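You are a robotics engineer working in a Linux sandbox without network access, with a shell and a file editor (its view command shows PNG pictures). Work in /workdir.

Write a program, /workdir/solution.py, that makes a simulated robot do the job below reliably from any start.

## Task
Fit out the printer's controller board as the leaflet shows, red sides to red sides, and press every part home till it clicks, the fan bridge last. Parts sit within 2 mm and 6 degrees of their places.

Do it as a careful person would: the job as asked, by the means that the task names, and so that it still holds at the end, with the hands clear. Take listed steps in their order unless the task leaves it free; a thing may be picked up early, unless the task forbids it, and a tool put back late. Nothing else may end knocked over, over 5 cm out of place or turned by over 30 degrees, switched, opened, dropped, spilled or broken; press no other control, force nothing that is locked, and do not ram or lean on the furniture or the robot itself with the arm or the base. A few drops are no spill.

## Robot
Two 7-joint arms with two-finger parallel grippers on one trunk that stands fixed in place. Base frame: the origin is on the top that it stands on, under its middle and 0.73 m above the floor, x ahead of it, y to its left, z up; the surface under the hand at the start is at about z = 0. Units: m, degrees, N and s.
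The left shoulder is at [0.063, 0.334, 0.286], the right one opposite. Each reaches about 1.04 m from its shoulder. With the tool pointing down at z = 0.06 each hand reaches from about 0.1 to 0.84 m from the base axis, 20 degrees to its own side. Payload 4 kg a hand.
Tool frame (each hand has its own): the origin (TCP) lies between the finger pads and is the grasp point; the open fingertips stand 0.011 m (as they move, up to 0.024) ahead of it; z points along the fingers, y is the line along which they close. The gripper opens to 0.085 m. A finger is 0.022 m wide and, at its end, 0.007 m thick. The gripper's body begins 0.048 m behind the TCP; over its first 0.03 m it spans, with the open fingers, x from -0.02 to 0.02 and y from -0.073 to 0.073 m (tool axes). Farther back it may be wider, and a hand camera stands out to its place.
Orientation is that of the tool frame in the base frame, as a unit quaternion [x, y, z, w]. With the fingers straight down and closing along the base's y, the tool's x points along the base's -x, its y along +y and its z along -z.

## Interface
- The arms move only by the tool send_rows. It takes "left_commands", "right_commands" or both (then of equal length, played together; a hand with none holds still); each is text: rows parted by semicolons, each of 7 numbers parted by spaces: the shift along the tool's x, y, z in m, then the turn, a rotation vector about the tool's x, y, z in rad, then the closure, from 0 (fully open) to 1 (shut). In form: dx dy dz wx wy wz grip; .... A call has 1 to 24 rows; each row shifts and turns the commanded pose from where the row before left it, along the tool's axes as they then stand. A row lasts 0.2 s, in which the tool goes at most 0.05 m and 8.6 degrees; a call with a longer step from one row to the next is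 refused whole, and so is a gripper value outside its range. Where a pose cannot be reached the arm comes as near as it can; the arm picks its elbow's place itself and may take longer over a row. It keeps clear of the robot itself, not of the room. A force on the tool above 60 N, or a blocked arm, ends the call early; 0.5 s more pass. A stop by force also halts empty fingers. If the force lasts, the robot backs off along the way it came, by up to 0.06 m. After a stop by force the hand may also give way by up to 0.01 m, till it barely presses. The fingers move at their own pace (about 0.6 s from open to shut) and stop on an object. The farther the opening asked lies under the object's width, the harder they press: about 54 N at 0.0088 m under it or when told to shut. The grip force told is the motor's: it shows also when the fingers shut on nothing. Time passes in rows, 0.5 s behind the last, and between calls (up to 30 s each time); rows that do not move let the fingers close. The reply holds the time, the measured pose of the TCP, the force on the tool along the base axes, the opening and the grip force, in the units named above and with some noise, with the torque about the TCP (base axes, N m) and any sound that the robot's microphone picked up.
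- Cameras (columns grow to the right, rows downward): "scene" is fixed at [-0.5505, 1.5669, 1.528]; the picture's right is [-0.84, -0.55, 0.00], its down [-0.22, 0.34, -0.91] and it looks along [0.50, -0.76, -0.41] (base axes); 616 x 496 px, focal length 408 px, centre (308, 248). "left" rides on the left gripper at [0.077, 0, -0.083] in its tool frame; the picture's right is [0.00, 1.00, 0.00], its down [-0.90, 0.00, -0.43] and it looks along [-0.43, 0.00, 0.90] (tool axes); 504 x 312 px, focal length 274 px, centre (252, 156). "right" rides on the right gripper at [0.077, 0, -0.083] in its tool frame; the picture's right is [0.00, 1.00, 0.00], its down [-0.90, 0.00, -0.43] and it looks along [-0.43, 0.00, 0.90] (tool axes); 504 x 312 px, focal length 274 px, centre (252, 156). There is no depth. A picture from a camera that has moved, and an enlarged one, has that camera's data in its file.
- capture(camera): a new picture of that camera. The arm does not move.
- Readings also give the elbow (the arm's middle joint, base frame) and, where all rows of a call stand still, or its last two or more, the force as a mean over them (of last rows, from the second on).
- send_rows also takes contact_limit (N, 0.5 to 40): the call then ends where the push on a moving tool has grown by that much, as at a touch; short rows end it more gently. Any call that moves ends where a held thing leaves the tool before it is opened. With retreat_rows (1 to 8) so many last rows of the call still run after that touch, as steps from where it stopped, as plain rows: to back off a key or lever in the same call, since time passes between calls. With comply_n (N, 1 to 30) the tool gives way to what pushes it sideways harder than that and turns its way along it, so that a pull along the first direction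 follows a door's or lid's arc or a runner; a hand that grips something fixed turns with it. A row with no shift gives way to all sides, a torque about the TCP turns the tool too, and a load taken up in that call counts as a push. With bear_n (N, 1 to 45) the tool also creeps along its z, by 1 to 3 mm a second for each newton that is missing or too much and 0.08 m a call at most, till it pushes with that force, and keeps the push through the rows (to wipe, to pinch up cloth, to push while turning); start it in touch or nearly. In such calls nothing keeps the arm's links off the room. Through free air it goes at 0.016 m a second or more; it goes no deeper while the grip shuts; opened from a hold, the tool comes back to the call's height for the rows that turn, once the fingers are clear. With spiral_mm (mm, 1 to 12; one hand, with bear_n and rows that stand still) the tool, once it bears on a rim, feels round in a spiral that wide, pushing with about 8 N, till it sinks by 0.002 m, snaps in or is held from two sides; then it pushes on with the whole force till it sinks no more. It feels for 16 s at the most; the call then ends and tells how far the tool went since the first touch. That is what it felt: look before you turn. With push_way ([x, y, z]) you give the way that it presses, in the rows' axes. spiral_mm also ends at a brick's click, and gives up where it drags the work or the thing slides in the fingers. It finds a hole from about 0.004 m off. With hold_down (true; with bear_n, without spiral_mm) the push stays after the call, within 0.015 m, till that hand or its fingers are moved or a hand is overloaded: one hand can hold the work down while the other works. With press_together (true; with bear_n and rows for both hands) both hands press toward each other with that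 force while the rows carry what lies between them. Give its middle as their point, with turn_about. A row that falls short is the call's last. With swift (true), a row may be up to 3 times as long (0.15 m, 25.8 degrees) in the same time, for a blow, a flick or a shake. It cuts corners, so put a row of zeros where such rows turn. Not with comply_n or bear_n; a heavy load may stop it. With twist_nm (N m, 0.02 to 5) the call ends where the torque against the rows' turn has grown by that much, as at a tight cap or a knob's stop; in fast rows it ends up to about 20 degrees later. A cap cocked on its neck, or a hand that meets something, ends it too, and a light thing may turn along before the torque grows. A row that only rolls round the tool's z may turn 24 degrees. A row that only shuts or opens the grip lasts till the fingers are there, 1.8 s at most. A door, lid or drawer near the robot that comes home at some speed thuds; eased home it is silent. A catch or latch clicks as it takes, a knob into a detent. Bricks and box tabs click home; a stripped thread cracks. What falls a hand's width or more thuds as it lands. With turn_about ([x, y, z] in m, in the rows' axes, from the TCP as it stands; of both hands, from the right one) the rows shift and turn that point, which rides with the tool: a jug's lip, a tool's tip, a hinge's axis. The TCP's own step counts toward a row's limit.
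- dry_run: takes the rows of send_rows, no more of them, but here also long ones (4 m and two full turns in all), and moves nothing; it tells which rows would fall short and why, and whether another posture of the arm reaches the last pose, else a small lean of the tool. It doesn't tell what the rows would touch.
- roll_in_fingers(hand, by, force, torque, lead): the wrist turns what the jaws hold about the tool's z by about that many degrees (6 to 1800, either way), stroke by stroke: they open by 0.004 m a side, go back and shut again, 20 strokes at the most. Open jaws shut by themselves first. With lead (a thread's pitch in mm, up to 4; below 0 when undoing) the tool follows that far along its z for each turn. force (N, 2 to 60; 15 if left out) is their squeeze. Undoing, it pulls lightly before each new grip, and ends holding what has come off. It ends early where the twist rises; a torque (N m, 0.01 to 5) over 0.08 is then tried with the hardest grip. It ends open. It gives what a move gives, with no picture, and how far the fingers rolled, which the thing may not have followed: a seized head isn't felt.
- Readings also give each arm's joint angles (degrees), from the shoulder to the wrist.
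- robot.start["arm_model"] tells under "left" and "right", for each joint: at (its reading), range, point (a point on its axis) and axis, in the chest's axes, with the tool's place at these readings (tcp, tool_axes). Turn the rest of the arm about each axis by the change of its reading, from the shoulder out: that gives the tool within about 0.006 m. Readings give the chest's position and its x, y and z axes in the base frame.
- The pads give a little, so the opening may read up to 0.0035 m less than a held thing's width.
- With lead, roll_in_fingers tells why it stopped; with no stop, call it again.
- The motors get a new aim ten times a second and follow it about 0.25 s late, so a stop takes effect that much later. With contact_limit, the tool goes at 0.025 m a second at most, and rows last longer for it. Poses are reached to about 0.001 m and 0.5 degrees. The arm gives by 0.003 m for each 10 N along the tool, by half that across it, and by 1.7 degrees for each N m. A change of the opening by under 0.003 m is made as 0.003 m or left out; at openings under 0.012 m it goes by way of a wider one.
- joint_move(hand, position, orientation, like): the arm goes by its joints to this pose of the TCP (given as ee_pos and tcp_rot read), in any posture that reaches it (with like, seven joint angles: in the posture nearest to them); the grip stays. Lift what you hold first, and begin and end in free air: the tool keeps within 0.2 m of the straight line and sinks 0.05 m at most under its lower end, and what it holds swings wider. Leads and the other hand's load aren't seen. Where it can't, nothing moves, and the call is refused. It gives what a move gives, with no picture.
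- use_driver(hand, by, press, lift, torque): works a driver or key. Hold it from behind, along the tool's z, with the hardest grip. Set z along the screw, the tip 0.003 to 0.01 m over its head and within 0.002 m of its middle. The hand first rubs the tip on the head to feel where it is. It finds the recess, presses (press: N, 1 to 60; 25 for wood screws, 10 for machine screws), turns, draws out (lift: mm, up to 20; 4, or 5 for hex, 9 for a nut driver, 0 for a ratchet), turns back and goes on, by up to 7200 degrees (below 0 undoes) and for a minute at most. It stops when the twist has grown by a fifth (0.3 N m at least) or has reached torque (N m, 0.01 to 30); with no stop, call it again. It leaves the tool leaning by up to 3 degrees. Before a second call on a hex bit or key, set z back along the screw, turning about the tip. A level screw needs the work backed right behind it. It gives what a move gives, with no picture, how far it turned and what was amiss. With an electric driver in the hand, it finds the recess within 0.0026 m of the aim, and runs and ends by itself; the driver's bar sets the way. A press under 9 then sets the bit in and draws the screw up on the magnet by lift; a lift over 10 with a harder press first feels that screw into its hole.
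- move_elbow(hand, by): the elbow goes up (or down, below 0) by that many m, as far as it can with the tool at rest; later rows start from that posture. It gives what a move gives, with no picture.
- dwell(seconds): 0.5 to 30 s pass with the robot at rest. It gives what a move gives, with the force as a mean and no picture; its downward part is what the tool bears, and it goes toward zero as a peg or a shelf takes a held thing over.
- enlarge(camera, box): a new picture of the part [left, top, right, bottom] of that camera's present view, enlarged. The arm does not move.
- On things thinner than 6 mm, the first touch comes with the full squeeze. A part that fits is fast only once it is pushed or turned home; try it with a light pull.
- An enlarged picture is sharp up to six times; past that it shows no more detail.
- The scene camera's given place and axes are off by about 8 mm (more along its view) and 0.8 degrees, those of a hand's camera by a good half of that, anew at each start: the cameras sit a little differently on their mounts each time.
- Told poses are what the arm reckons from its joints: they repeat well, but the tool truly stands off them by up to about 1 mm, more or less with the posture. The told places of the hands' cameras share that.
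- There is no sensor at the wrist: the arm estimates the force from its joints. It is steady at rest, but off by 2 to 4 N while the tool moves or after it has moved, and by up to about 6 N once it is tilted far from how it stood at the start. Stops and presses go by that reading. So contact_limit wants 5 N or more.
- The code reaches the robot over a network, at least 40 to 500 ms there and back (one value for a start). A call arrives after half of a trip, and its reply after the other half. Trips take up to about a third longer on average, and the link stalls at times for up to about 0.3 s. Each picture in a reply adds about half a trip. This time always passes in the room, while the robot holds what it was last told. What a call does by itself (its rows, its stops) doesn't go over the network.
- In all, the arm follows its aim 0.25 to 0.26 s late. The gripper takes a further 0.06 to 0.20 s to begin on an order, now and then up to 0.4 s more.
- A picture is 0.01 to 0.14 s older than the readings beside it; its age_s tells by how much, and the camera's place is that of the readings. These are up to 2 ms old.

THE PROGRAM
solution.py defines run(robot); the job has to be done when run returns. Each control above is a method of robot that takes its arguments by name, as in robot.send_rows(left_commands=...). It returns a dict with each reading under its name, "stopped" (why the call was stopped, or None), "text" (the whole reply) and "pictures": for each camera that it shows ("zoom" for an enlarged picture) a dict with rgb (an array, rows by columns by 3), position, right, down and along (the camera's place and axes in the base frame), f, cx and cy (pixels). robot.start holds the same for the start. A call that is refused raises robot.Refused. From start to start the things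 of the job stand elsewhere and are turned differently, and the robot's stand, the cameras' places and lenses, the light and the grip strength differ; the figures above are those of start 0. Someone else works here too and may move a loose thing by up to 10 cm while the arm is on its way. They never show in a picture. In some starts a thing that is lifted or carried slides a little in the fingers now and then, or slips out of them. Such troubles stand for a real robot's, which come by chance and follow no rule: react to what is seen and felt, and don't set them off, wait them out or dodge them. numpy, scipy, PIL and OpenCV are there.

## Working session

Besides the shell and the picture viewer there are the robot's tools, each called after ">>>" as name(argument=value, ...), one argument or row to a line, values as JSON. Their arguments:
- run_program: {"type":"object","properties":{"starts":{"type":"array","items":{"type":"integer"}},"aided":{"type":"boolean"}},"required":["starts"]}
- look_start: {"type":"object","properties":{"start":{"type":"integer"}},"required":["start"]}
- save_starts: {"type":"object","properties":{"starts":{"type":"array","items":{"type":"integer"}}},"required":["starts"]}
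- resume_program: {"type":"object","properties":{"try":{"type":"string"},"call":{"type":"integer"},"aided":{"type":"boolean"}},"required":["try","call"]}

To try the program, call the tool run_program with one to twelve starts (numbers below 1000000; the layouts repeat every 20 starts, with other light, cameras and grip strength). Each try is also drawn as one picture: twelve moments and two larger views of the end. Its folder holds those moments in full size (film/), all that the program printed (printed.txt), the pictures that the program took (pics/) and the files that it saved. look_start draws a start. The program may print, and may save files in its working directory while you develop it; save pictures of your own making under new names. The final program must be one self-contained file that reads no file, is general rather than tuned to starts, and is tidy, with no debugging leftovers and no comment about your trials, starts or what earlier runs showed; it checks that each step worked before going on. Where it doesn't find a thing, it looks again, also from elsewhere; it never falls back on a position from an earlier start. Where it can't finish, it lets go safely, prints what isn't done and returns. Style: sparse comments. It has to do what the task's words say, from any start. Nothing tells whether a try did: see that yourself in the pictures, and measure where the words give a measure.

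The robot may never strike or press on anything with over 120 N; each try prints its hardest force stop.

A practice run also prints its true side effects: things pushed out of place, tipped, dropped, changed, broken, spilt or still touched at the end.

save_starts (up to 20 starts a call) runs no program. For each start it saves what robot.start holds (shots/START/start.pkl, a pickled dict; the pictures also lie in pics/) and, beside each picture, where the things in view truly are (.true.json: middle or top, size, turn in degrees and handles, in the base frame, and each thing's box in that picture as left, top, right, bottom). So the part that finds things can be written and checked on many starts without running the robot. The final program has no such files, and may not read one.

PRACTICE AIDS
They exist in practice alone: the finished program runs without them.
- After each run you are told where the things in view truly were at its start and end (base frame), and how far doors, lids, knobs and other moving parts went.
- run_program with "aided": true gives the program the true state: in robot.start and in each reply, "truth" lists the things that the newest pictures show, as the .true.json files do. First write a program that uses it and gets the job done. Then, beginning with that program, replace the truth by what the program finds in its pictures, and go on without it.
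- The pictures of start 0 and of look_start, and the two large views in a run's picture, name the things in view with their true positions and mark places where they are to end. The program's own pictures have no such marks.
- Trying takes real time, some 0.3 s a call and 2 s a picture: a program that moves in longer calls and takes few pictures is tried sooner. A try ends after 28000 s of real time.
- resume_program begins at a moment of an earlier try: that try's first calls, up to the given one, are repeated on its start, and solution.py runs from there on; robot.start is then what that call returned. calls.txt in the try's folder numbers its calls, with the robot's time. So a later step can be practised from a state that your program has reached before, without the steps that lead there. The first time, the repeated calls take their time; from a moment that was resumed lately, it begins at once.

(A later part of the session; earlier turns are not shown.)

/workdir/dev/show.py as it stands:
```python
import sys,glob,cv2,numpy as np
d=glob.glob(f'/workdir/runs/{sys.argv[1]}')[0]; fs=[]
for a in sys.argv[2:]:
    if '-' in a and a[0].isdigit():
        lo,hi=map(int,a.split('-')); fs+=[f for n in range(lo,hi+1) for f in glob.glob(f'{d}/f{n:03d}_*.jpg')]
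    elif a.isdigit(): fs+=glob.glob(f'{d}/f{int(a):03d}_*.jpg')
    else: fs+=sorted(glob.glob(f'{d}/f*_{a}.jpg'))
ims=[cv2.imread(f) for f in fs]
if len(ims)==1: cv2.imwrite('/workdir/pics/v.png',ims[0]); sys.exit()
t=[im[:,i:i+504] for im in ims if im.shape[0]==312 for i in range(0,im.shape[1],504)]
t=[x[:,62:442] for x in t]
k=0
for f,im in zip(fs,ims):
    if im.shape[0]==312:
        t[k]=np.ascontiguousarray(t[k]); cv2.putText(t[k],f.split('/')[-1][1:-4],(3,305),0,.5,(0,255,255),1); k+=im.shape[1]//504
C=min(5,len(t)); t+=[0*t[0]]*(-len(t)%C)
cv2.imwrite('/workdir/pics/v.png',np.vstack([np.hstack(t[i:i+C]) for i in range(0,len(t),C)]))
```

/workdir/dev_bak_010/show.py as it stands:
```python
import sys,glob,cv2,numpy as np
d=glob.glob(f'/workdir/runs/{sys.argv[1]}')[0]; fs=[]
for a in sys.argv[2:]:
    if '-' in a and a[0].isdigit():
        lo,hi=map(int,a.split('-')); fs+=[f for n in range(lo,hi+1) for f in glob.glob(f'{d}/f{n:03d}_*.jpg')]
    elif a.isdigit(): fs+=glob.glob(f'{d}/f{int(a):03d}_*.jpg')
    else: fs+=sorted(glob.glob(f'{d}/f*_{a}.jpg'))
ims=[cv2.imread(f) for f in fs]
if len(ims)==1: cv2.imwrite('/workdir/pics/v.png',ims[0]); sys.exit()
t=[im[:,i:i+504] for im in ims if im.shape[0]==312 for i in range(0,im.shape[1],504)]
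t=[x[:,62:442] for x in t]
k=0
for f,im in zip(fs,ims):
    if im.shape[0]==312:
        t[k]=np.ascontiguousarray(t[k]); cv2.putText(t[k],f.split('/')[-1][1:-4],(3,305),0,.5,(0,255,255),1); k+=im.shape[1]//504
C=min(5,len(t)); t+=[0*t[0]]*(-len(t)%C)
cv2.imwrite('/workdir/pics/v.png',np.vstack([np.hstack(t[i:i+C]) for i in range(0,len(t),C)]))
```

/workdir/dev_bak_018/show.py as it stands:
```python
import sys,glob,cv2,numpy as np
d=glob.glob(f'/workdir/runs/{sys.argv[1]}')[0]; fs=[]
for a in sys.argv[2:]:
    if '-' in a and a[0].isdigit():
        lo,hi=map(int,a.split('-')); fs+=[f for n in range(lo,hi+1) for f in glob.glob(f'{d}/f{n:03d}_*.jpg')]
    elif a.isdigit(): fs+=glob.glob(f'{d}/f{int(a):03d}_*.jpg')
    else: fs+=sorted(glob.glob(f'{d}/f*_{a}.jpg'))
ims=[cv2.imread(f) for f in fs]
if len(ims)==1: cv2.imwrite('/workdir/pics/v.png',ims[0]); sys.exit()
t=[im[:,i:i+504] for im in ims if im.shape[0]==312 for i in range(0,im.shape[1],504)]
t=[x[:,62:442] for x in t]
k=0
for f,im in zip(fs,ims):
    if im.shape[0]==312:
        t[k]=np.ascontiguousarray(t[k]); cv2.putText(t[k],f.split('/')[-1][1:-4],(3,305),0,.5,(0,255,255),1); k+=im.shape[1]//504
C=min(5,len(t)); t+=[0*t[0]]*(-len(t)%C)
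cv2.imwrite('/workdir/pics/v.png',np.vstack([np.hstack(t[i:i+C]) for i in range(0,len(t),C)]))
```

>>> run_program(
  starts=[4,0],
)

```text
start 4: the program ran to its end; ended at 3085 s after 1730 calls; force stops 0; side effects: none; picture: runs/019_start4/film.png
truly, at the start (base frame, m): blue motor driver middle [0.316, 0.38, 0.007], turned 137.0 degrees; red fuse middle [0.288, -0.012, 0.009], turned 0.0 degrees; blue fuse middle [0.317, -0.017, 0.002], turned 19.0 degrees; memory stick middle [0.341, 0.243, 0.028], turned -99.0 degrees; fan bridge middle [0.367, 0.06, 0.022], turned -93.0 degrees; controller leaflet middle [0.518, 0.078, 0.133], turned -90.0 degrees; fuse holder middle [0.285, -0.115, 0.008], turned -90.0 degrees; driver holder middle [0.286, 0.251, 0.008], turned -99.0 degrees; gearbox leaflet middle [0.731, 0.095, 0.133], turned 90.0 degrees
truly, at the end (base frame, m): blue motor driver middle [0.286, 0.061, 0.025], turned -90.0 degrees; blue motor driver middle [0.286, 0.117, 0.025], turned -90.0 degrees; blue motor driver middle [0.286, 0.089, 0.025], turned -90.0 degrees; gold motor driver middle [0.286, 0.033, 0.025], turned -90.0 degrees; red fuse middle [0.246, 0.133, 0.024], turned 90.0 degrees; blue fuse middle [0.224, 0.133, 0.024], turned 90.0 degrees; grey relay middle [0.232, 0.095, 0.029], turned -89.0 degrees; green terminal plug middle [0.226, 0.057, 0.025], turned -90.0 degrees; memory stick middle [0.232, 0.019, 0.032], turned -90.0 degrees; fan bridge middle [0.286, 0.075, 0.033], turned -90.0 degrees; driver holder middle [0.286, 0.251, 0.008], turned -99.0 degrees; controller leaflet middle [0.518, 0.078, 0.133], turned -90.0 degrees; fuse holder middle [0.285, -0.115, 0.008], turned -90.0 degrees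; gearbox leaflet middle [0.731, 0.095, 0.133], turned 90.0 degrees
not done: []

start 0: the program ran to its end; ended at 2929 s after 1702 calls; force stops 0; side effects: none; picture: runs/019_start0/film.png
truly, at the start (base frame, m): blue motor driver middle [0.276, 0.426, 0.012], turned -137.0 degrees; blue motor driver middle [0.319, 0.285, 0.007], turned -169.0 degrees; red fuse middle [0.329, 0.118, 0.01], turned 119.0 degrees; grey relay middle [0.308, 0.061, 0.008], turned -91.0 degrees; memory stick middle [0.344, 0.379, 0.028], turned -92.0 degrees; fan bridge middle [0.384, 0.122, 0.022], turned -88.0 degrees; controller leaflet middle [0.529, 0.175, 0.133], turned -90.0 degrees; driver holder middle [0.289, 0.38, 0.008], turned -92.0 degrees; fuse holder middle [0.285, -0.015, 0.008], turned -90.0 degrees
truly, at the end (base frame, m): blue motor driver middle [0.286, 0.189, 0.025], turned -90.0 degrees; blue motor driver middle [0.137, 0.319, 0.011], turned 99.0 degrees; blue motor driver middle [0.286, 0.217, 0.025], turned -90.0 degrees; gold motor driver middle [0.286, 0.133, 0.025], turned -90.0 degrees; red fuse middle [0.246, 0.233, 0.024], turned -90.0 degrees; grey relay middle [0.232, 0.195, 0.029], turned -90.0 degrees; green terminal plug middle [0.226, 0.157, 0.025], turned -91.0 degrees; memory stick middle [0.232, 0.119, 0.032], turned 90.0 degrees; fan bridge middle [0.286, 0.175, 0.033], turned -90.0 degrees; controller leaflet middle [0.529, 0.175, 0.133], turned -90.0 degrees; fuse holder middle [0.285, -0.015, 0.008], turned -90.0 degrees; driver holder middle [0.288, 0.38, 0.008], turned -92.0 degrees; gearbox leaflet middle [0.731, 0.195, 0.133], turned 90.0 degrees
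not done: ['blue driver', 'blue driver', 'blue fuse']
```

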